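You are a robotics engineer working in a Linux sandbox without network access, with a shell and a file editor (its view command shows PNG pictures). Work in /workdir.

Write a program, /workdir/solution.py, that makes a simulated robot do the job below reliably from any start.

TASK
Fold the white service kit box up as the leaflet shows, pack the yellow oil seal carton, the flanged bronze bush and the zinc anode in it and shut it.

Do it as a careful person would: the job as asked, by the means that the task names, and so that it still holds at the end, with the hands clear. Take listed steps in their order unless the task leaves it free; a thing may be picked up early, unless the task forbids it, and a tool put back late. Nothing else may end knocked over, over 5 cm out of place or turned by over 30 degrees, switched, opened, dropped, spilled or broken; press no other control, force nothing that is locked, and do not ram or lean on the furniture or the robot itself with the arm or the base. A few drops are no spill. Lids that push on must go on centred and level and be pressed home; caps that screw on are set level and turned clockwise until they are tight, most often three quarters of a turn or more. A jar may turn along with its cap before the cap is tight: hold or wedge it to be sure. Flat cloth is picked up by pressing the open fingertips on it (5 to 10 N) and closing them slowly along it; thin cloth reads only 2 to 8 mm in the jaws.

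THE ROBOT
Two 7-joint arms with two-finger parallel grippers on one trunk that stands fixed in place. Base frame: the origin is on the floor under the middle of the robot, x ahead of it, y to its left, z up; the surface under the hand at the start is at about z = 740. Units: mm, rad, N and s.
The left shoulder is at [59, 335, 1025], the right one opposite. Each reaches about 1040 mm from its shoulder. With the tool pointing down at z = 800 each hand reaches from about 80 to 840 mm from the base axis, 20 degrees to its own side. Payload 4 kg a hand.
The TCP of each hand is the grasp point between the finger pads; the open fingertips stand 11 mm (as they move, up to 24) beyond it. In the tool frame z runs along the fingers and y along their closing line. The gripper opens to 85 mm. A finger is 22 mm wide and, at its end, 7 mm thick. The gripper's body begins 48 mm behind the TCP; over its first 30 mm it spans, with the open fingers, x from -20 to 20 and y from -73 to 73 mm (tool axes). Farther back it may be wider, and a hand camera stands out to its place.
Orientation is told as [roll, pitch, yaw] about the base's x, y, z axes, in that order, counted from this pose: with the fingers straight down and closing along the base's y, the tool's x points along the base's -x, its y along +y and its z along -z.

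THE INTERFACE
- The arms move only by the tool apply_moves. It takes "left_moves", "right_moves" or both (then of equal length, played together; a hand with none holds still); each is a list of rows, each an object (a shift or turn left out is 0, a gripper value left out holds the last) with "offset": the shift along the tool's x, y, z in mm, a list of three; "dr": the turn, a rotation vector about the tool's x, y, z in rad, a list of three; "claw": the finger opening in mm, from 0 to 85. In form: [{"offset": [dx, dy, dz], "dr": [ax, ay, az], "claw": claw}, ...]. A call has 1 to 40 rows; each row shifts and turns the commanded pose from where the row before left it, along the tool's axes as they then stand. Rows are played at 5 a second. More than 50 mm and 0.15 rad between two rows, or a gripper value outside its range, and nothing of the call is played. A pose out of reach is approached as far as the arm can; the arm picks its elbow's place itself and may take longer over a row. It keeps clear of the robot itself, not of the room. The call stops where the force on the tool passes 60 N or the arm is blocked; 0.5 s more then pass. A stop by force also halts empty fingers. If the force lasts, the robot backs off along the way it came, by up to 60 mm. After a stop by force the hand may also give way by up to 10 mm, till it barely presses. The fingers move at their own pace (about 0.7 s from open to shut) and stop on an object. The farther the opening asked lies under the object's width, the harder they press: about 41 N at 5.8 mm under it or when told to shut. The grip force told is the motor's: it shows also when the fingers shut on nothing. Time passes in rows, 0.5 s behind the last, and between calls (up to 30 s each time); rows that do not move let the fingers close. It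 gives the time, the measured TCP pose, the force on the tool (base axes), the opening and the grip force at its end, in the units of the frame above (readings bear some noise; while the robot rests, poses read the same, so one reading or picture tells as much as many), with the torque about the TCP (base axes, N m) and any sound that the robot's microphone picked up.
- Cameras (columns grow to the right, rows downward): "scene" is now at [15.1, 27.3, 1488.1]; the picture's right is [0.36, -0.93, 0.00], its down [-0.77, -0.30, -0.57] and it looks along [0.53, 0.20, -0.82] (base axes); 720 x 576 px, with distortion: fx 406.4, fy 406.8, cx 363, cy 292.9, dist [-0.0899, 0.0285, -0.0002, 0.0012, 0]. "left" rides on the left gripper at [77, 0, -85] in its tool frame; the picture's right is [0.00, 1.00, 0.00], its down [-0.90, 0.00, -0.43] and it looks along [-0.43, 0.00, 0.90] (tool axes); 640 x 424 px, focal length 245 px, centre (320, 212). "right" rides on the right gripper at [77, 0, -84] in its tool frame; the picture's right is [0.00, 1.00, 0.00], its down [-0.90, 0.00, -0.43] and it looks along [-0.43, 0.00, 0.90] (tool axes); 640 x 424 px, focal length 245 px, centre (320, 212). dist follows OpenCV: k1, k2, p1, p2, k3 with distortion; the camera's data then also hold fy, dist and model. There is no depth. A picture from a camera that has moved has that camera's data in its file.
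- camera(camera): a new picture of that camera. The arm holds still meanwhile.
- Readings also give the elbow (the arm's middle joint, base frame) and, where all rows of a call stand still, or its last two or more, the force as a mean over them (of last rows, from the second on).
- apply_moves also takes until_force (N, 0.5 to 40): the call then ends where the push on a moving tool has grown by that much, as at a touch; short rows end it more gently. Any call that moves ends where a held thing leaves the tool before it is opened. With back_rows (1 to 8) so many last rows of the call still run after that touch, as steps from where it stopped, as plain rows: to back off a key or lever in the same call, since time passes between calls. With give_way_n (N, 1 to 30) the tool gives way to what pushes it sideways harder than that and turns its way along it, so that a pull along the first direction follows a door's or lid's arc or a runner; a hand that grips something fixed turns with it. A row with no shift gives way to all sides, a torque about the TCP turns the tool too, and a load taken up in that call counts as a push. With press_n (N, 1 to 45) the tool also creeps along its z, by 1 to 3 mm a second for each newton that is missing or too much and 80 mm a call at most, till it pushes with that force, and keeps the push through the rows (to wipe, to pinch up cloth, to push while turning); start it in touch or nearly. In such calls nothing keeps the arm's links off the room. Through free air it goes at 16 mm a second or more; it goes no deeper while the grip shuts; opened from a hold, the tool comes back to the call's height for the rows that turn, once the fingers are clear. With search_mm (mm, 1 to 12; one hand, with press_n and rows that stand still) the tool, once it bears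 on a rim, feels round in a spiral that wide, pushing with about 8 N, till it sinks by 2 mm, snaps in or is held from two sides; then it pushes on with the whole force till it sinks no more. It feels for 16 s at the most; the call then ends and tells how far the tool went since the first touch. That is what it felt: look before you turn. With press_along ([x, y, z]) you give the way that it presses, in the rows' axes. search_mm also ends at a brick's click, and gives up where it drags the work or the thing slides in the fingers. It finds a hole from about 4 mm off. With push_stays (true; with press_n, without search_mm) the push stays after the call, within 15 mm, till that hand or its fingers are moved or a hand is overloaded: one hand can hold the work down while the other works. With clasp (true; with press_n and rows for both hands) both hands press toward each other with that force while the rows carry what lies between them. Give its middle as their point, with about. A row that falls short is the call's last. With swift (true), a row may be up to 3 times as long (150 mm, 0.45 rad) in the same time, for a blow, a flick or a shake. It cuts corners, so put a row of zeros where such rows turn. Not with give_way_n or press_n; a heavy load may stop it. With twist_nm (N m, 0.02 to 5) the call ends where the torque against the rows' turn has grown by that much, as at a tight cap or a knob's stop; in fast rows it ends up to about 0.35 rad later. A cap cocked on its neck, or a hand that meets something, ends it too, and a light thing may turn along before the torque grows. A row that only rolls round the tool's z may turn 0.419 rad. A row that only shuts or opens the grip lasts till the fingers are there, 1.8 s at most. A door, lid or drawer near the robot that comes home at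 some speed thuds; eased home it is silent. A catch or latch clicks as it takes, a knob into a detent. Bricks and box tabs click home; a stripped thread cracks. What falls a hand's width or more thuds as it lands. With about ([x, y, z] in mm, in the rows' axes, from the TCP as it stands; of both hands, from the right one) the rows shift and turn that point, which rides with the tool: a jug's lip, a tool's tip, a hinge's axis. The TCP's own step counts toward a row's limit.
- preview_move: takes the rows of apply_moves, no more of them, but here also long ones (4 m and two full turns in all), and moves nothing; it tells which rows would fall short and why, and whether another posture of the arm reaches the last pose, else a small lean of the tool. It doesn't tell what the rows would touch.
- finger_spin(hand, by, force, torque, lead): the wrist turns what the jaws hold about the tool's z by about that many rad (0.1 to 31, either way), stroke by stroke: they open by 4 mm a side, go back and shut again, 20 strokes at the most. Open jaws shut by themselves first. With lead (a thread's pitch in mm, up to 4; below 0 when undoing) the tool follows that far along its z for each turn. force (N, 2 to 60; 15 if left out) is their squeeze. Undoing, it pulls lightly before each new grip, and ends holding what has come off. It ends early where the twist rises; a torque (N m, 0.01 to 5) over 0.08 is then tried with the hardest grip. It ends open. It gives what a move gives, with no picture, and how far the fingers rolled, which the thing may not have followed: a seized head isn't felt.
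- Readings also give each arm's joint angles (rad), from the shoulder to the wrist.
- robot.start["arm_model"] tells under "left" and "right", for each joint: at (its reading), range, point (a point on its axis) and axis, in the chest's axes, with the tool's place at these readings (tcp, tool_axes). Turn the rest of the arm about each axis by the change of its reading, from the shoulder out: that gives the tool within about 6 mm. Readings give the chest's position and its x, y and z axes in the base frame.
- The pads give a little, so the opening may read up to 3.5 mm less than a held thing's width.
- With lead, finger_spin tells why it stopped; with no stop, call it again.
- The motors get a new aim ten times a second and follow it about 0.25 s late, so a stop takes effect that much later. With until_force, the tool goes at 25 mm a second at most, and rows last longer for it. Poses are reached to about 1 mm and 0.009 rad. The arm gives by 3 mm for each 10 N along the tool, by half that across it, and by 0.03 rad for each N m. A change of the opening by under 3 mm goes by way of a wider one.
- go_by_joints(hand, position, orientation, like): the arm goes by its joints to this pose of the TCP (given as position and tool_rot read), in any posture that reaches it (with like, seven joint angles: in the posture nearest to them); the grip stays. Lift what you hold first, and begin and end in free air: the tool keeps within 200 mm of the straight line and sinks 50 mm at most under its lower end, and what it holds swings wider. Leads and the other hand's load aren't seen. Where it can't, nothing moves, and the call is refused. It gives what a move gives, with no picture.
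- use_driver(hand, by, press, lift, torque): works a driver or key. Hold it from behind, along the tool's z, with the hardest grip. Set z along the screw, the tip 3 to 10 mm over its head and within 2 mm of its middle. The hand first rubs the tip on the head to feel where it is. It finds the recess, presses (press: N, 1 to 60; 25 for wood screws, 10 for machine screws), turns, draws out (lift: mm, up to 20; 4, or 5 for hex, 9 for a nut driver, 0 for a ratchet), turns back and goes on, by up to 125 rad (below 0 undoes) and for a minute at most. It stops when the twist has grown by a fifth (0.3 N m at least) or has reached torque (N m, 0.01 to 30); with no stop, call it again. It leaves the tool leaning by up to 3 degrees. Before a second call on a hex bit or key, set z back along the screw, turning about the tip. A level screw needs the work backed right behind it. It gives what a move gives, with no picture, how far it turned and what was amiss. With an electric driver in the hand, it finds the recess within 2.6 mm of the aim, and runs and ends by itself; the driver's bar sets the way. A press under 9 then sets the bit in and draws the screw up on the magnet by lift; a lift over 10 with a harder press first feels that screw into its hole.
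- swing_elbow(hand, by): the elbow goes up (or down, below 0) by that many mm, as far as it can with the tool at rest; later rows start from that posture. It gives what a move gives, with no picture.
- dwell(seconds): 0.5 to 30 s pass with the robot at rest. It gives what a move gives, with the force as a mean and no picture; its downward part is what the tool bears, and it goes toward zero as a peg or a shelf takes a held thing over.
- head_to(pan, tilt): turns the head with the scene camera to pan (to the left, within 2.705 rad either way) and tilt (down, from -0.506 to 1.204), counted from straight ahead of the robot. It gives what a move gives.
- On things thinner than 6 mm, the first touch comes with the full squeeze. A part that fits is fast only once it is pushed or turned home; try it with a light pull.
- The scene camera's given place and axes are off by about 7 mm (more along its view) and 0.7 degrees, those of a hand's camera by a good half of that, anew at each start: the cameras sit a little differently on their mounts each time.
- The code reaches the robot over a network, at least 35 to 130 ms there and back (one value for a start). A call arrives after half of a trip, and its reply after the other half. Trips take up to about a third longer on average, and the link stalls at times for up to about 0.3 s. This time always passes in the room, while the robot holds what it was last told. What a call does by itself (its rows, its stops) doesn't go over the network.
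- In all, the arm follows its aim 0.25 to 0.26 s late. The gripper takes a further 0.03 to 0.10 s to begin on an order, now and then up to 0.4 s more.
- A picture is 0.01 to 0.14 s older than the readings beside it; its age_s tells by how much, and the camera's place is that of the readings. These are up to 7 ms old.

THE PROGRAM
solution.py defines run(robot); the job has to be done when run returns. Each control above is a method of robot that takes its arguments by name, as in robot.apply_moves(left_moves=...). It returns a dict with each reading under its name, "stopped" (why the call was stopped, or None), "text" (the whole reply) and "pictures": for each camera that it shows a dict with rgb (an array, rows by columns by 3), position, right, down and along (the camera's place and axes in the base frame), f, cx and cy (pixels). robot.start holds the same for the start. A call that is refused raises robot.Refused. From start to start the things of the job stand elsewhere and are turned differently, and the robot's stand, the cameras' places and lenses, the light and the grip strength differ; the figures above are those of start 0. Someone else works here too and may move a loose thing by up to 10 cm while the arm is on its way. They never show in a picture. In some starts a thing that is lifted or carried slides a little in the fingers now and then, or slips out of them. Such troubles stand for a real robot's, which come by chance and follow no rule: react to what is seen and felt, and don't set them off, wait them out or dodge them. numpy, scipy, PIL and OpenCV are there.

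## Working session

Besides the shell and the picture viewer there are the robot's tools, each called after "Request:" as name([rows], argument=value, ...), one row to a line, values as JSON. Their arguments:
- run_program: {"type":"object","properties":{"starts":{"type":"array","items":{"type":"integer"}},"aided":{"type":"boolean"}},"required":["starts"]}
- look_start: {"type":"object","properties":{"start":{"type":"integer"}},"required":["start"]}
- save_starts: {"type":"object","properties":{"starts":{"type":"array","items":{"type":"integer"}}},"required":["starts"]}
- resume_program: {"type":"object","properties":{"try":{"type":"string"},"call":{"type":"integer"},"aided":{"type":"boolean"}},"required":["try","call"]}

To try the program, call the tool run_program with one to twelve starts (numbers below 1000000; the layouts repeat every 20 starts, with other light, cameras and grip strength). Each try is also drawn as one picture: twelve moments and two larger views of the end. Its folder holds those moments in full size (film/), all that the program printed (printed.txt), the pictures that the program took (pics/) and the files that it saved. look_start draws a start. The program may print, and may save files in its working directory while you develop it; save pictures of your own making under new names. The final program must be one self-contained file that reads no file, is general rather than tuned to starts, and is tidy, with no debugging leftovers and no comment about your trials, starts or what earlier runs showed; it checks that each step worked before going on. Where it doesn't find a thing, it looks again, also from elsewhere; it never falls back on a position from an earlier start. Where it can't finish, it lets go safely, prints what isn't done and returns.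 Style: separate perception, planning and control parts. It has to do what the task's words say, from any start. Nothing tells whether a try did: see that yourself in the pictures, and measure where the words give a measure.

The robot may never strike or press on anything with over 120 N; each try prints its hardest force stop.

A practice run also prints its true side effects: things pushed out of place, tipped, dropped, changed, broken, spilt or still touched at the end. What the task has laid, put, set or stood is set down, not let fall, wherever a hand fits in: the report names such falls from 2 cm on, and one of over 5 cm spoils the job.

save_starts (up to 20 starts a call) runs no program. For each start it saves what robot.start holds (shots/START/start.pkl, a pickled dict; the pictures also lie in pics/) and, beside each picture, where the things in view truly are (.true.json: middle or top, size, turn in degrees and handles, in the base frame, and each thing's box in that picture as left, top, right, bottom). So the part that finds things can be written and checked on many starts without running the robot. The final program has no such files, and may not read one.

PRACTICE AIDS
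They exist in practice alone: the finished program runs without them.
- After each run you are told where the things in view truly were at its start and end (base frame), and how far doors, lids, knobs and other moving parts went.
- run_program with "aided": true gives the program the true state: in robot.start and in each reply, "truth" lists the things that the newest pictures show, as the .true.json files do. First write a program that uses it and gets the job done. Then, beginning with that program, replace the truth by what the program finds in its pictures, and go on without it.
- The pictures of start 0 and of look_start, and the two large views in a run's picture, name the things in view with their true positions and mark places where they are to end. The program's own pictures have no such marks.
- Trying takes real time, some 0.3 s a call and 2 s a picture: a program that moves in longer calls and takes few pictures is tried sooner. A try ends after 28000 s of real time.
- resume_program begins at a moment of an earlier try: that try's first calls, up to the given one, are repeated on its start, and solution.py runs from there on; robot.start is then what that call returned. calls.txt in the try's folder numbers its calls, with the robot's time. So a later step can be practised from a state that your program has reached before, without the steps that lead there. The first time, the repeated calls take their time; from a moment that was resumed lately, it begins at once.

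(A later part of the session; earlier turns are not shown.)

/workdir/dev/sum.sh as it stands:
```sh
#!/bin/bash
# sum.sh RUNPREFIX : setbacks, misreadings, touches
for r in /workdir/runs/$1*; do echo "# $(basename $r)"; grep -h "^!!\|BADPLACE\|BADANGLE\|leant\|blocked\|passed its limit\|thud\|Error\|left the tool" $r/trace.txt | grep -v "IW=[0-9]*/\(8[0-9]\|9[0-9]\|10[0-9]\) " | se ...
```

Request:
run_program(starts=[10,0,7,9,14,3], aided=true)

```text
start 10: the program ran to its end; ended at 777 s after 408 calls; force stops 0; side effects: none; picture: runs/052_start10/film.png
truly, at the start (base frame, mm): white service kit box middle [437.0, 299.0, 741.0], turned -111.0 degrees; yellow oil seal carton middle [698.0, -22.0, 753.0], turned -97.0 degrees; white service kit box inside top [439.0, 298.0, 743.0], turned -111.0 degrees; flanged bronze bush middle [617.0, -12.0, 755.0], turned -97.0 degrees; zinc anode middle [537.0, -2.0, 753.0], turned -97.0 degrees; blue picking tray middle [617.0, -12.0, 745.0], turned -97.0 degrees; white service kit box left side middle [482.0, 414.0, 741.0], turned to 0.0 degrees (shut 90.0, open 0.0); white service kit box right back ear middle [473.0, 154.0, 741.0], turned to 0.0 degrees (shut 90.0, open 0.0); white service kit box right lid wing middle [555.0, 133.0, 741.0], turned to 0.0 degrees (shut 90.0, open 0.0); white service kit box left back ear middle [561.0, 383.0, 741.0], turned to 0.0 degrees (shut 90.0, open 0.0); white service kit box left front ear middle [399.0, 445.0, 741.0], turned to -0.0 degrees (shut 90.0, open 0.0); white service kit box right side middle [393.0, 184.0, 741.0], turned to 0.0 degrees (shut 90.0, open 0.0); white service kit box left lid wing middle [636.0, 344.0, 741.0],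 turned to 0.0 degrees (shut 90.0, open 0.0); white service kit box back wall middle [518.0, 268.0, 741.0], turned to -0.0 degrees (shut 90.0, open 0.0); white service kit box front wall middle [357.0, 330.0, 741.0], turned to -0.0 degrees (shut 90.0, open 0.0); orange towel middle [680.0, -241.0, 761.0]
truly, at the end (base frame, mm): white service kit box inside top [404.0, 211.0, 743.0], turned -89.0 degrees; white service kit box right lid wing middle [408.0, 116.0, 767.0], turned to 98.0 degrees (shut 90.0, open 0.0); white service kit box right side middle [404.0, 110.0, 763.0], turned to 91.7 degrees (shut 90.0, open 0.0); white service kit box right back ear middle [464.0, 136.0, 762.0], turned to 89.4 degrees (shut 90.0, open 0.0); white service kit box left lid wing middle [405.0, 306.0, 767.0], turned to 97.3 degrees (shut 90.0, open 0.0); white service kit box left side middle [400.0, 312.0, 763.0], turned to 91.7 degrees (shut 90.0, open 0.0); blue picking tray middle [617.0, -12.0, 745.0], turned -97.0 degrees; white service kit box lid middle [409.0, 211.0, 783.0], turned to 94.3 degrees (shut 90.0, open 0.0); white service kit box back wall middle [467.0, 212.0, 763.0], turned to 87.2 degrees (shut 90.0, open 0.0); white service kit box wall top middle [341.0, 210.0, 784.0], turned to 91.1 degrees (shut 90.0, open 0.0); white service kit box lid flap middle [349.0, 210.0, 764.0], turned to 85.2 degrees (shut 90.0, open 0.0); white service kit box inner wall middle [345.0, 210.0, 763.0], turned to 88.0 degrees (shut 90.0, open 0.0); white service kit box front wall middle [338.0, 210.0, 763.0], turned to 89.3 degrees (shut 90.0, open 0.0); orange towel middle [680.0, -241.0, 761.0]
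truly, parts that move: white service kit box left side turns from 90 (shut) to 0 (open) degrees: 0 at the start, 0 to 152 on the way, 91.7 at the end; white service kit box right back ear turns from 90 (shut) to 0 (open) degrees: 0 at the start, -38.4 to 159 on the way, 89.4 at the end; white service kit box right lid wing turns from 90 (shut) to 0 (open) degrees: 0 at the start, 0 to 167.8 on the way, 98 at the end; white service kit box left back ear turns from 90 (shut) to 0 (open) degrees: 0 at the start, -49.7 to 159.1 on the way, 90 at the end; white service kit box left front ear turns from 90 (shut) to 0 (open) degrees: -0 at the start, -49.7 to 157 on the way, 89.6 at the end; white service kit box right side turns from 90 (shut) to 0 (open) degrees: 0 at the start, 0 to 149.2 on the way, 91.7 at the end; white service kit box left lid wing turns from 90 (shut) to 0 (open) degrees: 0 at the start, 0 to 166.2 on the way, 97.3 at the end; white service kit box back wall turns from 90 (shut) to 0 (open) degrees: -0 at the start, -0.2 to 90.6 on the way, 87.2 at the end
Try 1 to pack the oil seal carton: a pose is out of reach.
Try 2 to pack the oil seal carton: a pose is out of reach.
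The box is folded, packed and shut.
408 calls BW=87 lid=94 flap=85

start 0: the program ran to its end; ended at 672 s after 360 calls; force stops 0; side effects: none; picture: runs/052_start0/film.png
truly, at the start (base frame, mm): white service kit box middle [347.0, 183.0, 741.0], turned -71.0 degrees; yellow oil seal carton middle [518.0, -83.0, 753.0], turned -93.0 degrees; white service kit box inside top [349.0, 184.0, 743.0], turned -71.0 degrees; flanged bronze bush middle [436.0, -79.0, 755.0], turned -93.0 degrees; zinc anode middle [356.0, -75.0, 753.0], turned -93.0 degrees; blue picking tray middle [436.0, -79.0, 745.0], turned -93.0 degrees; orange towel middle [580.0, -341.0, 761.0]; white service kit box lid middle [505.0, 237.0, 741.0], turned to -0.0 degrees (shut 90.0, open 0.0); white service kit box back wall middle [428.0, 211.0, 741.0], turned to -0.0 degrees (shut 90.0, open 0.0); white service kit box lid flap middle [577.0, 261.0, 741.0], turned to 0.0 degrees (shut 90.0, open 0.0); white service kit box left lid wing middle [471.0, 344.0, 741.0], turned to 0.0 degrees (shut 90.0, open 0.0); white service kit box right lid wing middle [544.0, 131.0, 741.0], turned to 0.0 degrees (shut 90.0, open 0.0); white service kit box left back ear middle [388.0, 327.0, 741.0], turned to 0.0 degrees (shut 90.0, open 0.0); white service kit box right back ear middle [467.0, 94.0, 741.0], turned to 0.0 degrees (shut 90.0, open 0.0); white service kit box left side middle [308.0, 300.0, 741.0], turned to 0.0 degrees (shut 90.0, open 0.0); white service kit box right side middle [387.0, 67.0, 741.0], turned to 0.0 degrees (shut 90.0, open 0.0)
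truly, at the end (base frame, mm): white service kit box inside top [352.0, 140.0, 743.0], turned -79.0 degrees; blue picking tray middle [436.0, -79.0, 745.0], turned -93.0 degrees; white service kit box right lid wing middle [373.0, 47.0, 767.0], turned to 97.7 degrees (shut 90.0, open 0.0); white service kit box right side middle [370.0, 41.0, 763.0], turned to 91.6 degrees (shut 90.0, open 0.0); white service kit box right back ear middle [425.0, 76.0, 762.0], turned to 89.4 degrees (shut 90.0, open 0.0); white service kit box left lid wing middle [336.0, 234.0, 767.0], turned to 95.4 degrees (shut 90.0, open 0.0); white service kit box left back ear middle [395.0, 226.0, 762.0], turned to 89.4 degrees (shut 90.0, open 0.0); white service kit box left side middle [330.0, 238.0, 763.0], turned to 91.6 degrees (shut 90.0, open 0.0); white service kit box lid middle [357.0, 141.0, 783.0], turned to 94.5 degrees (shut 90.0, open 0.0); white service kit box back wall middle [414.0, 152.0, 763.0], turned to 87.2 degrees (shut 90.0, open 0.0); white service kit box wall top middle [290.0, 127.0, 784.0], turned to 92.6 degrees (shut 90.0, open 0.0); white service kit box lid flap middle [298.0, 129.0, 764.0], turned to 85.0 degrees (shut 90.0, open 0.0); white service kit box inner wall middle [294.0, 128.0, 763.0], turned to 86.5 degrees (shut 90.0, open 0.0); white service kit box front wall middle [287.0, 127.0, 763.0], turned to 89.3 degrees (shut 90.0, open 0.0); orange towel middle [580.0, -341.0, 761.0]; leaflet middle [795.0, 140.0, 873.0], turned -88.0 degrees
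truly, parts that move: white service kit box lid turns from 90 (shut) to 0 (open) degrees: -0 at the start, -0.1 to 94.5 on the way, 94.5 at the end; white service kit box back wall turns from 90 (shut) to 0 (open) degrees: -0 at the start, -0.2 to 90.6 on the way, 87.2 at the end; white service kit box lid flap turns from 90 (shut) to 0 (open) degrees: 0 at the start, 0 to 104.2 on the way, 85 at the end; white service kit box left lid wing turns from 90 (shut) to 0 (open) degrees: 0 at the start, 0 to 162.2 on the way, 95.4 at the end; white service kit box right lid wing turns from 90 (shut) to 0 (open) degrees: 0 at the start, 0 to 166.4 on the way, 97.7 at the end; white service kit box left back ear turns from 90 (shut) to 0 (open) degrees: 0 at the start, -56.3 to 157.8 on the way, 89.4 at the end; white service kit box right back ear turns from 90 (shut) to 0 (open) degrees: 0 at the start, -39.5 to 156.5 on the way, 89.4 at the end; white service kit box left side turns from 90 (shut) to 0 (open) degrees: 0 at the start, -0.1 to 153.9 on the way, 91.6 at the end
The box is folded, packed and shut.
360 calls lid=94 BW=87 flap=85

start 7: the program ran to its end; ended at 676 s after 369 calls; force stops 0; side effects: none; picture: runs/052_start7/film.png
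truly, at the start (base frame, mm): white service kit box middle [461.0, 93.0, 741.0], turned 5.0 degrees; yellow oil seal carton middle [423.0, -253.0, 753.0], turned 85.0 degrees; white service kit box inside top [460.0, 95.0, 743.0], turned 5.0 degrees; flanged bronze bush middle [505.0, -260.0, 755.0], turned 85.0 degrees; zinc anode middle [584.0, -266.0, 753.0], turned 85.0 degrees; white service kit box back wall middle [453.0, 178.0, 741.0], turned to -0.0 degrees (shut 90.0, open 0.0); blue picking tray middle [505.0, -260.0, 745.0], turned 85.0 degrees; white service kit box left back ear middle [331.0, 168.0, 741.0], turned to 0.0 degrees (shut 90.0, open 0.0); orange towel middle [580.0, -441.0, 761.0]; white service kit box lid middle [447.0, 259.0, 741.0], turned to -0.0 degrees (shut 90.0, open 0.0); white service kit box left side middle [338.0, 83.0, 741.0], turned to 0.0 degrees (shut 90.0, open 0.0); white service kit box front wall middle [468.0, 7.0, 741.0], turned to -0.0 degrees (shut 90.0, open 0.0); white service kit box right back ear middle [576.0, 188.0, 741.0], turned to 0.0 degrees (shut 90.0, open 0.0); white service kit box left lid wing middle [334.0, 252.0, 741.0], turned to 0.0 degrees (shut 90.0, open 0.0); white service kit box right side middle [583.0, 103.0, 741.0], turned to 0.0 degrees (shut 90.0, open 0.0); white service kit box wall top middle [470.0, -17.0, 741.0], turned to -0.0 degrees (shut 90.0, open 0.0)
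truly, at the end (base frame, mm): white service kit box inside top [336.0, 101.0, 743.0], turned -88.0 degrees; white service kit box right lid wing middle [343.0, 6.0, 767.0], turned to 96.3 degrees (shut 90.0, open 0.0); white service kit box right side middle [339.0, 0.0, 763.0], turned to 91.6 degrees (shut 90.0, open 0.0); white service kit box right back ear middle [398.0, 27.0, 762.0], turned to 89.4 degrees (shut 90.0, open 0.0); white service kit box left lid wing middle [335.0, 196.0, 767.0], turned to 94.9 degrees (shut 90.0, open 0.0); white service kit box left back ear middle [392.0, 180.0, 762.0], turned to 89.4 degrees (shut 90.0, open 0.0); white service kit box left side middle [330.0, 201.0, 763.0], turned to 91.6 degrees (shut 90.0, open 0.0); white service kit box lid middle [341.0, 101.0, 783.0], turned to 94.2 degrees (shut 90.0, open 0.0); blue picking tray middle [505.0, -260.0, 745.0], turned 85.0 degrees; white service kit box back wall middle [400.0, 103.0, 763.0], turned to 87.2 degrees (shut 90.0, open 0.0); white service kit box wall top middle [273.0, 98.0, 785.0], turned to 90.3 degrees (shut 90.0, open 0.0); white service kit box lid flap middle [282.0, 98.0, 764.0], turned to 85.3 degrees (shut 90.0, open 0.0); white service kit box inner wall middle [277.0, 98.0, 763.0], turned to 88.8 degrees (shut 90.0, open 0.0); white service kit box front wall middle [270.0, 98.0, 763.0], turned to 89.3 degrees (shut 90.0, open 0.0); orange towel middle [580.0, -441.0, 761.0]; leaflet middle [783.0, 22.0, 873.0], turned -86.0 degrees
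truly, parts that move: white service kit box back wall turns from 90 (shut) to 0 (open) degrees: -0 at the start, -0.2 to 90.6 on the way, 87.2 at the end; white service kit box left back ear turns from 90 (shut) to 0 (open) degrees: 0 at the start, -57.7 to 158.8 on the way, 89.4 at the end; white service kit box lid turns from 90 (shut) to 0 (open) degrees: -0 at the start, -0.2 to 94.2 on the way, 94.2 at the end; white service kit box left side turns from 90 (shut) to 0 (open) degrees: 0 at the start, 0 to 154.3 on the way, 91.6 at the end; white service kit box front wall turns from 90 (shut) to 0 (open) degrees: -0 at the start, -0 to 90.6 on the way, 89.3 at the end; white service kit box right back ear turns from 90 (shut) to 0 (open) degrees: 0 at the start, -41 to 160.2 on the way, 89.4 at the end; white service kit box left lid wing turns from 90 (shut) to 0 (open) degrees: 0 at the start, 0 to 161.8 on the way, 94.9 at the end; white service kit box right side turns from 90 (shut) to 0 (open) degrees: 0 at the start, 0 to 149.7 on the way, 91.6 at the end
The box is folded, packed and shut.
369 calls BW=87 lid=94 flap=85

start 9: the program ran to its end; ended at 665 s after 359 calls; force stops 0; side effects: none; picture: runs/052_start9/film.png
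truly, at the start (base frame, mm): white service kit box middle [369.0, 182.0, 741.0], turned -61.0 degrees; yellow oil seal carton middle [542.0, -70.0, 753.0], turned -85.0 degrees; white service kit box inside top [370.0, 183.0, 743.0], turned -61.0 degrees; flanged bronze bush middle [460.0, -78.0, 755.0], turned -85.0 degrees; zinc anode middle [380.0, -85.0, 753.0], turned -85.0 degrees; blue picking tray middle [460.0, -78.0, 745.0], turned -85.0 degrees; orange towel middle [580.0, -291.0, 761.0]; white service kit box lid middle [514.0, 263.0, 741.0], turned to -0.0 degrees (shut 90.0, open 0.0); white service kit box back wall middle [444.0, 224.0, 741.0], turned to -0.0 degrees (shut 90.0, open 0.0); white service kit box right side middle [429.0, 74.0, 741.0], turned to 0.0 degrees (shut 90.0, open 0.0); white service kit box right lid wing middle [571.0, 166.0, 741.0], turned to 0.0 degrees (shut 90.0, open 0.0); white service kit box lid flap middle [580.0, 300.0, 741.0], turned to 0.0 degrees (shut 90.0, open 0.0); white service kit box right back ear middle [503.0, 116.0, 741.0], turned to 0.0 degrees (shut 90.0, open 0.0); white service kit box right front ear middle [352.0, 32.0, 741.0], turned to -0.0 degrees (shut 90.0, open 0.0); white service kit box left lid wing middle [461.0, 363.0, 741.0], turned to 0.0 degrees (shut 90.0, open 0.0); white service kit box left back ear middle [383.0, 331.0, 741.0], turned to 0.0 degrees (shut 90.0, open 0.0)
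truly, at the end (base frame, mm): white service kit box inside top [359.0, 140.0, 743.0], turned -75.0 degrees; blue picking tray middle [460.0, -78.0, 745.0], turned -85.0 degrees; white service kit box right lid wing middle [387.0, 49.0, 767.0], turned to 95.8 degrees (shut 90.0, open 0.0); white service kit box right side middle [384.0, 42.0, 763.0], turned to 91.6 degrees (shut 90.0, open 0.0); white service kit box right back ear middle [436.0, 82.0, 762.0], turned to 89.4 degrees (shut 90.0, open 0.0); white service kit box left lid wing middle [336.0, 233.0, 767.0], turned to 95.4 degrees (shut 90.0, open 0.0); white service kit box left side middle [330.0, 236.0, 763.0], turned to 91.6 degrees (shut 90.0, open 0.0); white service kit box lid middle [364.0, 141.0, 783.0], turned to 94.2 degrees (shut 90.0, open 0.0); white service kit box back wall middle [420.0, 157.0, 763.0], turned to 87.2 degrees (shut 90.0, open 0.0); white service kit box wall top middle [298.0, 123.0, 785.0], turned to 90.2 degrees (shut 90.0, open 0.0); white service kit box lid flap middle [306.0, 125.0, 764.0], turned to 85.2 degrees (shut 90.0, open 0.0); white service kit box inner wall middle [302.0, 124.0, 763.0], turned to 88.9 degrees (shut 90.0, open 0.0); white service kit box front wall middle [295.0, 122.0, 763.0], turned to 89.3 degrees (shut 90.0, open 0.0); orange towel middle [580.0, -291.0, 761.0]; leaflet middle [806.0, 143.0, 873.0], turned -87.0 degrees; grey boot sock middle [547.0, -453.0, 769.0]
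truly, parts that move: white service kit box lid turns from 90 (shut) to 0 (open) degrees: -0 at the start, -0.1 to 94.2 on the way, 94.2 at the end; white service kit box back wall turns from 90 (shut) to 0 (open) degrees: -0 at the start, -0.2 to 90.6 on the way, 87.2 at the end; white service kit box right side turns from 90 (shut) to 0 (open) degrees: 0 at the start, -0.1 to 148.8 on the way, 91.6 at the end; white service kit box right lid wing turns from 90 (shut) to 0 (open) degrees: 0 at the start, 0 to 163.6 on the way, 95.8 at the end; white service kit box lid flap turns from 90 (shut) to 0 (open) degrees: 0 at the start, 0 to 107 on the way, 85.2 at the end; white service kit box right back ear turns from 90 (shut) to 0 (open) degrees: 0 at the start, -37.2 to 158.6 on the way, 89.4 at the end; white service kit box right front ear turns from 90 (shut) to 0 (open) degrees: -0 at the start, -37.2 to 159.4 on the way, 89.5 at the end; white service kit box left lid wing turns from 90 (shut) to 0 (open) degrees: 0 at the start, 0 to 162.8 on the way, 95.4 at the end
The box is folded, packed and shut.
359 calls lid=94 BW=87 flap=85

start 14: the program ran to its end; ended at 708 s after 372 calls; force stops 0; side effects: none; picture: runs/052_start14/film.png
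truly, at the start (base frame, mm): white service kit box middle [596.0, 137.0, 741.0], turned -25.0 degrees; yellow oil seal carton middle [607.0, -185.0, 753.0], turned 105.0 degrees; white service kit box inside top [597.0, 139.0, 743.0], turned -25.0 degrees; flanged bronze bush middle [686.0, -163.0, 755.0], turned 105.0 degrees; zinc anode middle [763.0, -142.0, 753.0], turned 105.0 degrees; white service kit box left side middle [485.0, 190.0, 741.0], turned to 0.0 degrees (shut 90.0, open 0.0); white service kit box left back ear middle [521.0, 267.0, 741.0], turned to 0.0 degrees (shut 90.0, open 0.0); white service kit box left front ear middle [447.0, 110.0, 741.0], turned to -0.0 degrees (shut 90.0, open 0.0); white service kit box back wall middle [633.0, 215.0, 741.0], turned to -0.0 degrees (shut 90.0, open 0.0); white service kit box front wall middle [559.0, 59.0, 741.0], turned to -0.0 degrees (shut 90.0, open 0.0); white service kit box wall top middle [549.0, 37.0, 741.0], turned to -0.0 degrees (shut 90.0, open 0.0); white service kit box left lid wing middle [566.0, 338.0, 741.0], turned to 0.0 degrees (shut 90.0, open 0.0); white service kit box inner wall middle [538.0, 15.0, 741.0], turned to 0.0 degrees (shut 90.0, open 0.0); blue picking tray middle [686.0, -163.0, 745.0], turned 105.0 degrees; white service kit box lid middle [667.0, 287.0, 741.0], turned to -0.0 degrees (shut 90.0, open 0.0); white service kit box right side middle [707.0, 84.0, 741.0], turned to 0.0 degrees (shut 90.0, open 0.0)
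truly, at the end (base frame, mm): white service kit box inside top [451.0, 140.0, 743.0], turned -89.0 degrees; white service kit box right lid wing middle [455.0, 45.0, 768.0], turned to 98.6 degrees (shut 90.0, open 0.0); white service kit box right side middle [451.0, 39.0, 763.0], turned to 91.6 degrees (shut 90.0, open 0.0); white service kit box right back ear middle [511.0, 64.0, 762.0], turned to 89.4 degrees (shut 90.0, open 0.0); white service kit box left lid wing middle [452.0, 234.0, 768.0], turned to 98.8 degrees (shut 90.0, open 0.0); white service kit box left back ear middle [508.0, 217.0, 762.0], turned to 89.4 degrees (shut 90.0, open 0.0); white service kit box left side middle [447.0, 241.0, 763.0], turned to 91.6 degrees (shut 90.0, open 0.0); white service kit box lid middle [456.0, 140.0, 784.0], turned to 93.7 degrees (shut 90.0, open 0.0); white service kit box back wall middle [514.0, 141.0, 763.0], turned to 87.1 degrees (shut 90.0, open 0.0); white service kit box wall top middle [388.0, 139.0, 785.0], turned to 89.7 degrees (shut 90.0, open 0.0); blue picking tray middle [686.0, -163.0, 745.0], turned 105.0 degrees; white service kit box lid flap middle [396.0, 139.0, 765.0], turned to 85.8 degrees (shut 90.0, open 0.0); white service kit box inner wall middle [392.0, 139.0, 763.0], turned to 89.4 degrees (shut 90.0, open 0.0); white service kit box front wall middle [384.0, 139.0, 763.0], turned to 89.3 degrees (shut 90.0, open 0.0)
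truly, parts that move: white service kit box left side turns from 90 (shut) to 0 (open) degrees: 0 at the start, 0 to 154.7 on the way, 91.6 at the end; white service kit box left back ear turns from 90 (shut) to 0 (open) degrees: 0 at the start, -58.8 to 159.5 on the way, 89.4 at the end; white service kit box left front ear turns from 90 (shut) to 0 (open) degrees: -0 at the start, -58.9 to 158.1 on the way, 89.6 at the end; white service kit box back wall turns from 90 (shut) to 0 (open) degrees: -0 at the start, -0.2 to 90.6 on the way, 87.1 at the end; white service kit box front wall turns from 90 (shut) to 0 (open) degrees: -0 at the start, -0 to 90.6 on the way, 89.3 at the end; white service kit box wall top turns from 90 (shut) to 0 (open) degrees: -0 at the start, -0 to 98.7 on the way, 89.7 at the end; white service kit box left lid wing turns from 90 (shut) to 0 (open) degrees: 0 at the start, 0 to 168.6 on the way, 98.8 at the end; white service kit box inner wall turns from 90 (shut) to 0 (open) degrees: 0 at the start, 0 to 108.5 on the way, 89.4 at the end
The box is folded, packed and shut.
372 calls BW=87 lid=94 flap=86

start 3: the program ran to its end; ended at 641 s after 346 calls; force stops 0; side effects: none; picture: runs/052_start3/film.png
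truly, at the start (base frame, mm): white service kit box middle [487.0, 95.0, 741.0], turned -119.0 degrees; yellow oil seal carton middle [418.0, -194.0, 753.0], turned 5.0 degrees; white service kit box inside top [488.0, 94.0, 743.0], turned -119.0 degrees; flanged bronze bush middle [426.0, -276.0, 755.0], turned 5.0 degrees; zinc anode middle [433.0, -356.0, 753.0], turned 5.0 degrees; blue picking tray middle [426.0, -276.0, 745.0], turned 5.0 degrees; white service kit box front wall middle [412.0, 136.0, 741.0], turned to -0.0 degrees (shut 90.0, open 0.0); white service kit box wall top middle [390.0, 148.0, 741.0], turned to -0.0 degrees (shut 90.0, open 0.0); white service kit box inner wall middle [368.0, 160.0, 741.0], turned to 0.0 degrees (shut 90.0, open 0.0); orange towel middle [680.0, -441.0, 761.0]; white service kit box right side middle [428.0, -13.0, 741.0], turned to 0.0 degrees (shut 90.0, open 0.0); white service kit box right front ear middle [351.0, 30.0, 741.0], turned to -0.0 degrees (shut 90.0, open 0.0); white service kit box back wall middle [562.0, 54.0, 741.0], turned to -0.0 degrees (shut 90.0, open 0.0); white service kit box left side middle [546.0, 203.0, 741.0], turned to 0.0 degrees (shut 90.0, open 0.0); white service kit box left front ear middle [469.0, 245.0, 741.0], turned to -0.0 degrees (shut 90.0, open 0.0); white service kit box right back ear middle [502.0, -53.0, 741.0], turned to 0.0 degrees (shut 90.0, open 0.0)
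truly, at the end (base frame, mm): white service kit box middle [416.0, 139.0, 741.0], turned -88.0 degrees; white service kit box inside top [417.0, 139.0, 743.0], turned -88.0 degrees; white service kit box right lid wing middle [424.0, 44.0, 768.0], turned to 96.7 degrees (shut 90.0, open 0.0); white service kit box right side middle [420.0, 38.0, 763.0], turned to 89.4 degrees (shut 90.0, open 0.0); white service kit box right back ear middle [480.0, 65.0, 763.0], turned to 89.3 degrees (shut 90.0, open 0.0); white service kit box left lid wing middle [416.0, 235.0, 768.0], turned to 96.9 degrees (shut 90.0, open 0.0); white service kit box left back ear middle [473.0, 219.0, 763.0], turned to 89.3 degrees (shut 90.0, open 0.0); white service kit box left side middle [411.0, 241.0, 763.0], turned to 89.9 degrees (shut 90.0, open 0.0); white service kit box lid middle [423.0, 140.0, 784.0], turned to 93.7 degrees (shut 90.0, open 0.0); white service kit box back wall middle [481.0, 142.0, 763.0], turned to 87.1 degrees (shut 90.0, open 0.0); white service kit box wall top middle [355.0, 137.0, 784.0], turned to 91.2 degrees (shut 90.0, open 0.0); blue picking tray middle [426.0, -276.0, 745.0], turned 5.0 degrees; white service kit box lid flap middle [363.0, 137.0, 765.0], turned to 85.7 degrees (shut 90.0, open 0.0); white service kit box inner wall middle [358.0, 137.0, 763.0], turned to 87.8 degrees (shut 90.0, open 0.0); white service kit box front wall middle [351.0, 137.0, 763.0], turned to 89.3 degrees (shut 90.0, open 0.0); leaflet middle [888.0, 105.0, 873.0], turned -74.0 degrees
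truly, parts that move: white service kit box front wall turns from 90 (shut) to 0 (open) degrees: -0 at the start, -0 to 90.6 on the way, 89.3 at the end; white service kit box wall top turns from 90 (shut) to 0 (open) degrees: -0 at the start, -0 to 98.6 on the way, 91.2 at the end; white service kit box inner wall turns from 90 (shut) to 0 (open) degrees: 0 at the start, 0 to 108.7 on the way, 87.8 at the end; white service kit box right side turns from 90 (shut) to 0 (open) degrees: 0 at the start, 0 to 150.3 on the way, 89.4 at the end; white service kit box right front ear turns from 90 (shut) to 0 (open) degrees: -0 at the start, -43.2 to 158.6 on the way, 89.5 at the end; white service kit box back wall turns from 90 (shut) to 0 (open) degrees: -0 at the start, -0.2 to 90.6 on the way, 87.1 at the end; white service kit box left side turns from 90 (shut) to 0 (open) degrees: 0 at the start, 0 to 153.9 on the way, 89.9 at the end; white service kit box left front ear turns from 90 (shut) to 0 (open) degrees: -0 at the start, -56.5 to 158.7 on the way, 89.5 at the end
The box is folded, packed and shut.
346 calls BW=87 lid=94 flap=86
```

```bash
cd /workdir; dev/sum.sh 052
```

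```text
# 052_start0
146 276s curl_front:1617 |r [-101 -21 25] e[0 1 6] P[-1 0 -2] w6 stopped in row 25 (right hand): the held thing left the tool FW=31 WT=73 IW=9
   st 225 [ 0.8  0.6 -0.1]  FW=35/29 WT=34/43 BADANGLE
351 653s tuck_flap:1791 |l [-33 16 47] e[1 1 12] P[-1 1 0] w46 stopped in row 6 (left hand): the held thing left the tool lid=92 BW=87 flap=87
!! The box is folded, packed and shut.
# 052_start10
!! Try 1 to pack the oil seal carton: a pose is out of reach.
313 595s withdraw:1480 |l [-15 124 226] e[4 6 6] P[-1 0 1] w0 |r [-8 -3 125] e[-9 -16 -100] P[1 0 3] w79 stopped in row 10 (right hand): the arm was blocked (hand on the other arm); the comm
!! Try 2 to pack the oil seal carton: a pose is out of reach.
399 757s tuck_flap:1791 |l [-34 15 52] e[-2 0 16] P[1 -1 0] w46 stopped in row 4 (left hand): the held thing left the tool BW=86 lid=87 flap=90
!! The box is folded, packed and shut.
# 052_start14
   st 220 [-0.1 -0.2 -0.7]  RS=91/90 RFE=2/-30 RBE=-29/-30 BADANGLE
363 689s tuck_flap:1791 |l [-32 16 53] e[0 1 18] P[0 0 1] w46 stopped in row 3 (left hand): the held thing left the tool BW=86 lid=86 flap=91
!! The box is folded, packed and shut.
# 052_start3
   st 532 [-0.5 -0.4  0.4]  BW=32/35 lid=4/1 flap=88/61 BADANGLE
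   st 531 [-0.5 -0.1  0.3]  BW=33/35 lid=2/1 flap=88/61 BADANGLE
337 622s tuck_flap:1791 |l [-32 15 50] e[1 0 14] P[-1 -1 -1] w46 stopped in row 6 (left hand): the held thing left the tool BW=87 lid=89 flap=89
!! The box is folded, packed and shut.
# 052_start7
   st 583 [ 0.4 -0.2  0.7]  BW=36/36 lid=0/1 flap=86/60 BADANGLE
   st 582 [ 0.7 -1.   0.6]  BW=36/36 lid=0/1 flap=85/60 BADANGLE
360 657s tuck_flap:1791 |l [-35 15 46] e[0 0 11] P[1 0 0] w46 stopped in row 6 (left hand): the held thing left the tool BW=87 lid=92 flap=87
!! The box is folded, packed and shut.
# 052_start9
   st 526 [-0.6 -1.2  0.8]  BW=37/36 lid=3/1 flap=85/61 BADANGLE
   st 503 [-0.5 -1.1  0.7]  BW=36/35 lid=3/1 flap=85/61 BADANGLE
350 645s tuck_flap:1791 |l [-34 15 50] e[-1 0 15] P[1 0 -1] w46 stopped in row 5 (left hand): the held thing left the tool lid=89 BW=87 flap=90
!! The box is folded, packed and shut.
```

```bash
cd /workdir; wc -l src/*.py; cat dev/build.sh; ls runs 2>/dev/null | tail -20; ls
```

```text
  202 src/a_model.py
  380 src/b_see.py
  537 src/c_plan.py
  201 src/d_control.py
  538 src/e_job.py
 1858 total
#!/bin/bash
# build.sh final | build.sh AID FIRST LAST [extra.py]
cd /workdir
cat src/a_model.py src/b_see.py src/c_plan.py src/d_control.py src/e_job.py > solution.py
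if [ "$1" != final ]; then
  echo -e "\nAID, FIRST, LAST, RESUME = $1, $2, $3, None" >> solution.py
  cat dev/hook.py >> solution.py
  [ -n "$4" ] && cat $4 >> solution.py
fi
python3 -c "exec(open('/workdir/solution.py').read())" && wc -l solution.py
047_start15
047_start16
047_start2
047_start4
048_start10
048_start13
048_start17
048_start4
049_start10
049_start13
049_start17
049_start19
050_start19
051_start13
052_start0
052_start10
052_start14
052_start3
052_start7
052_start9
dev
pics
runs
shots
solution.py
src
src_041
src_042
src_048
start0
```

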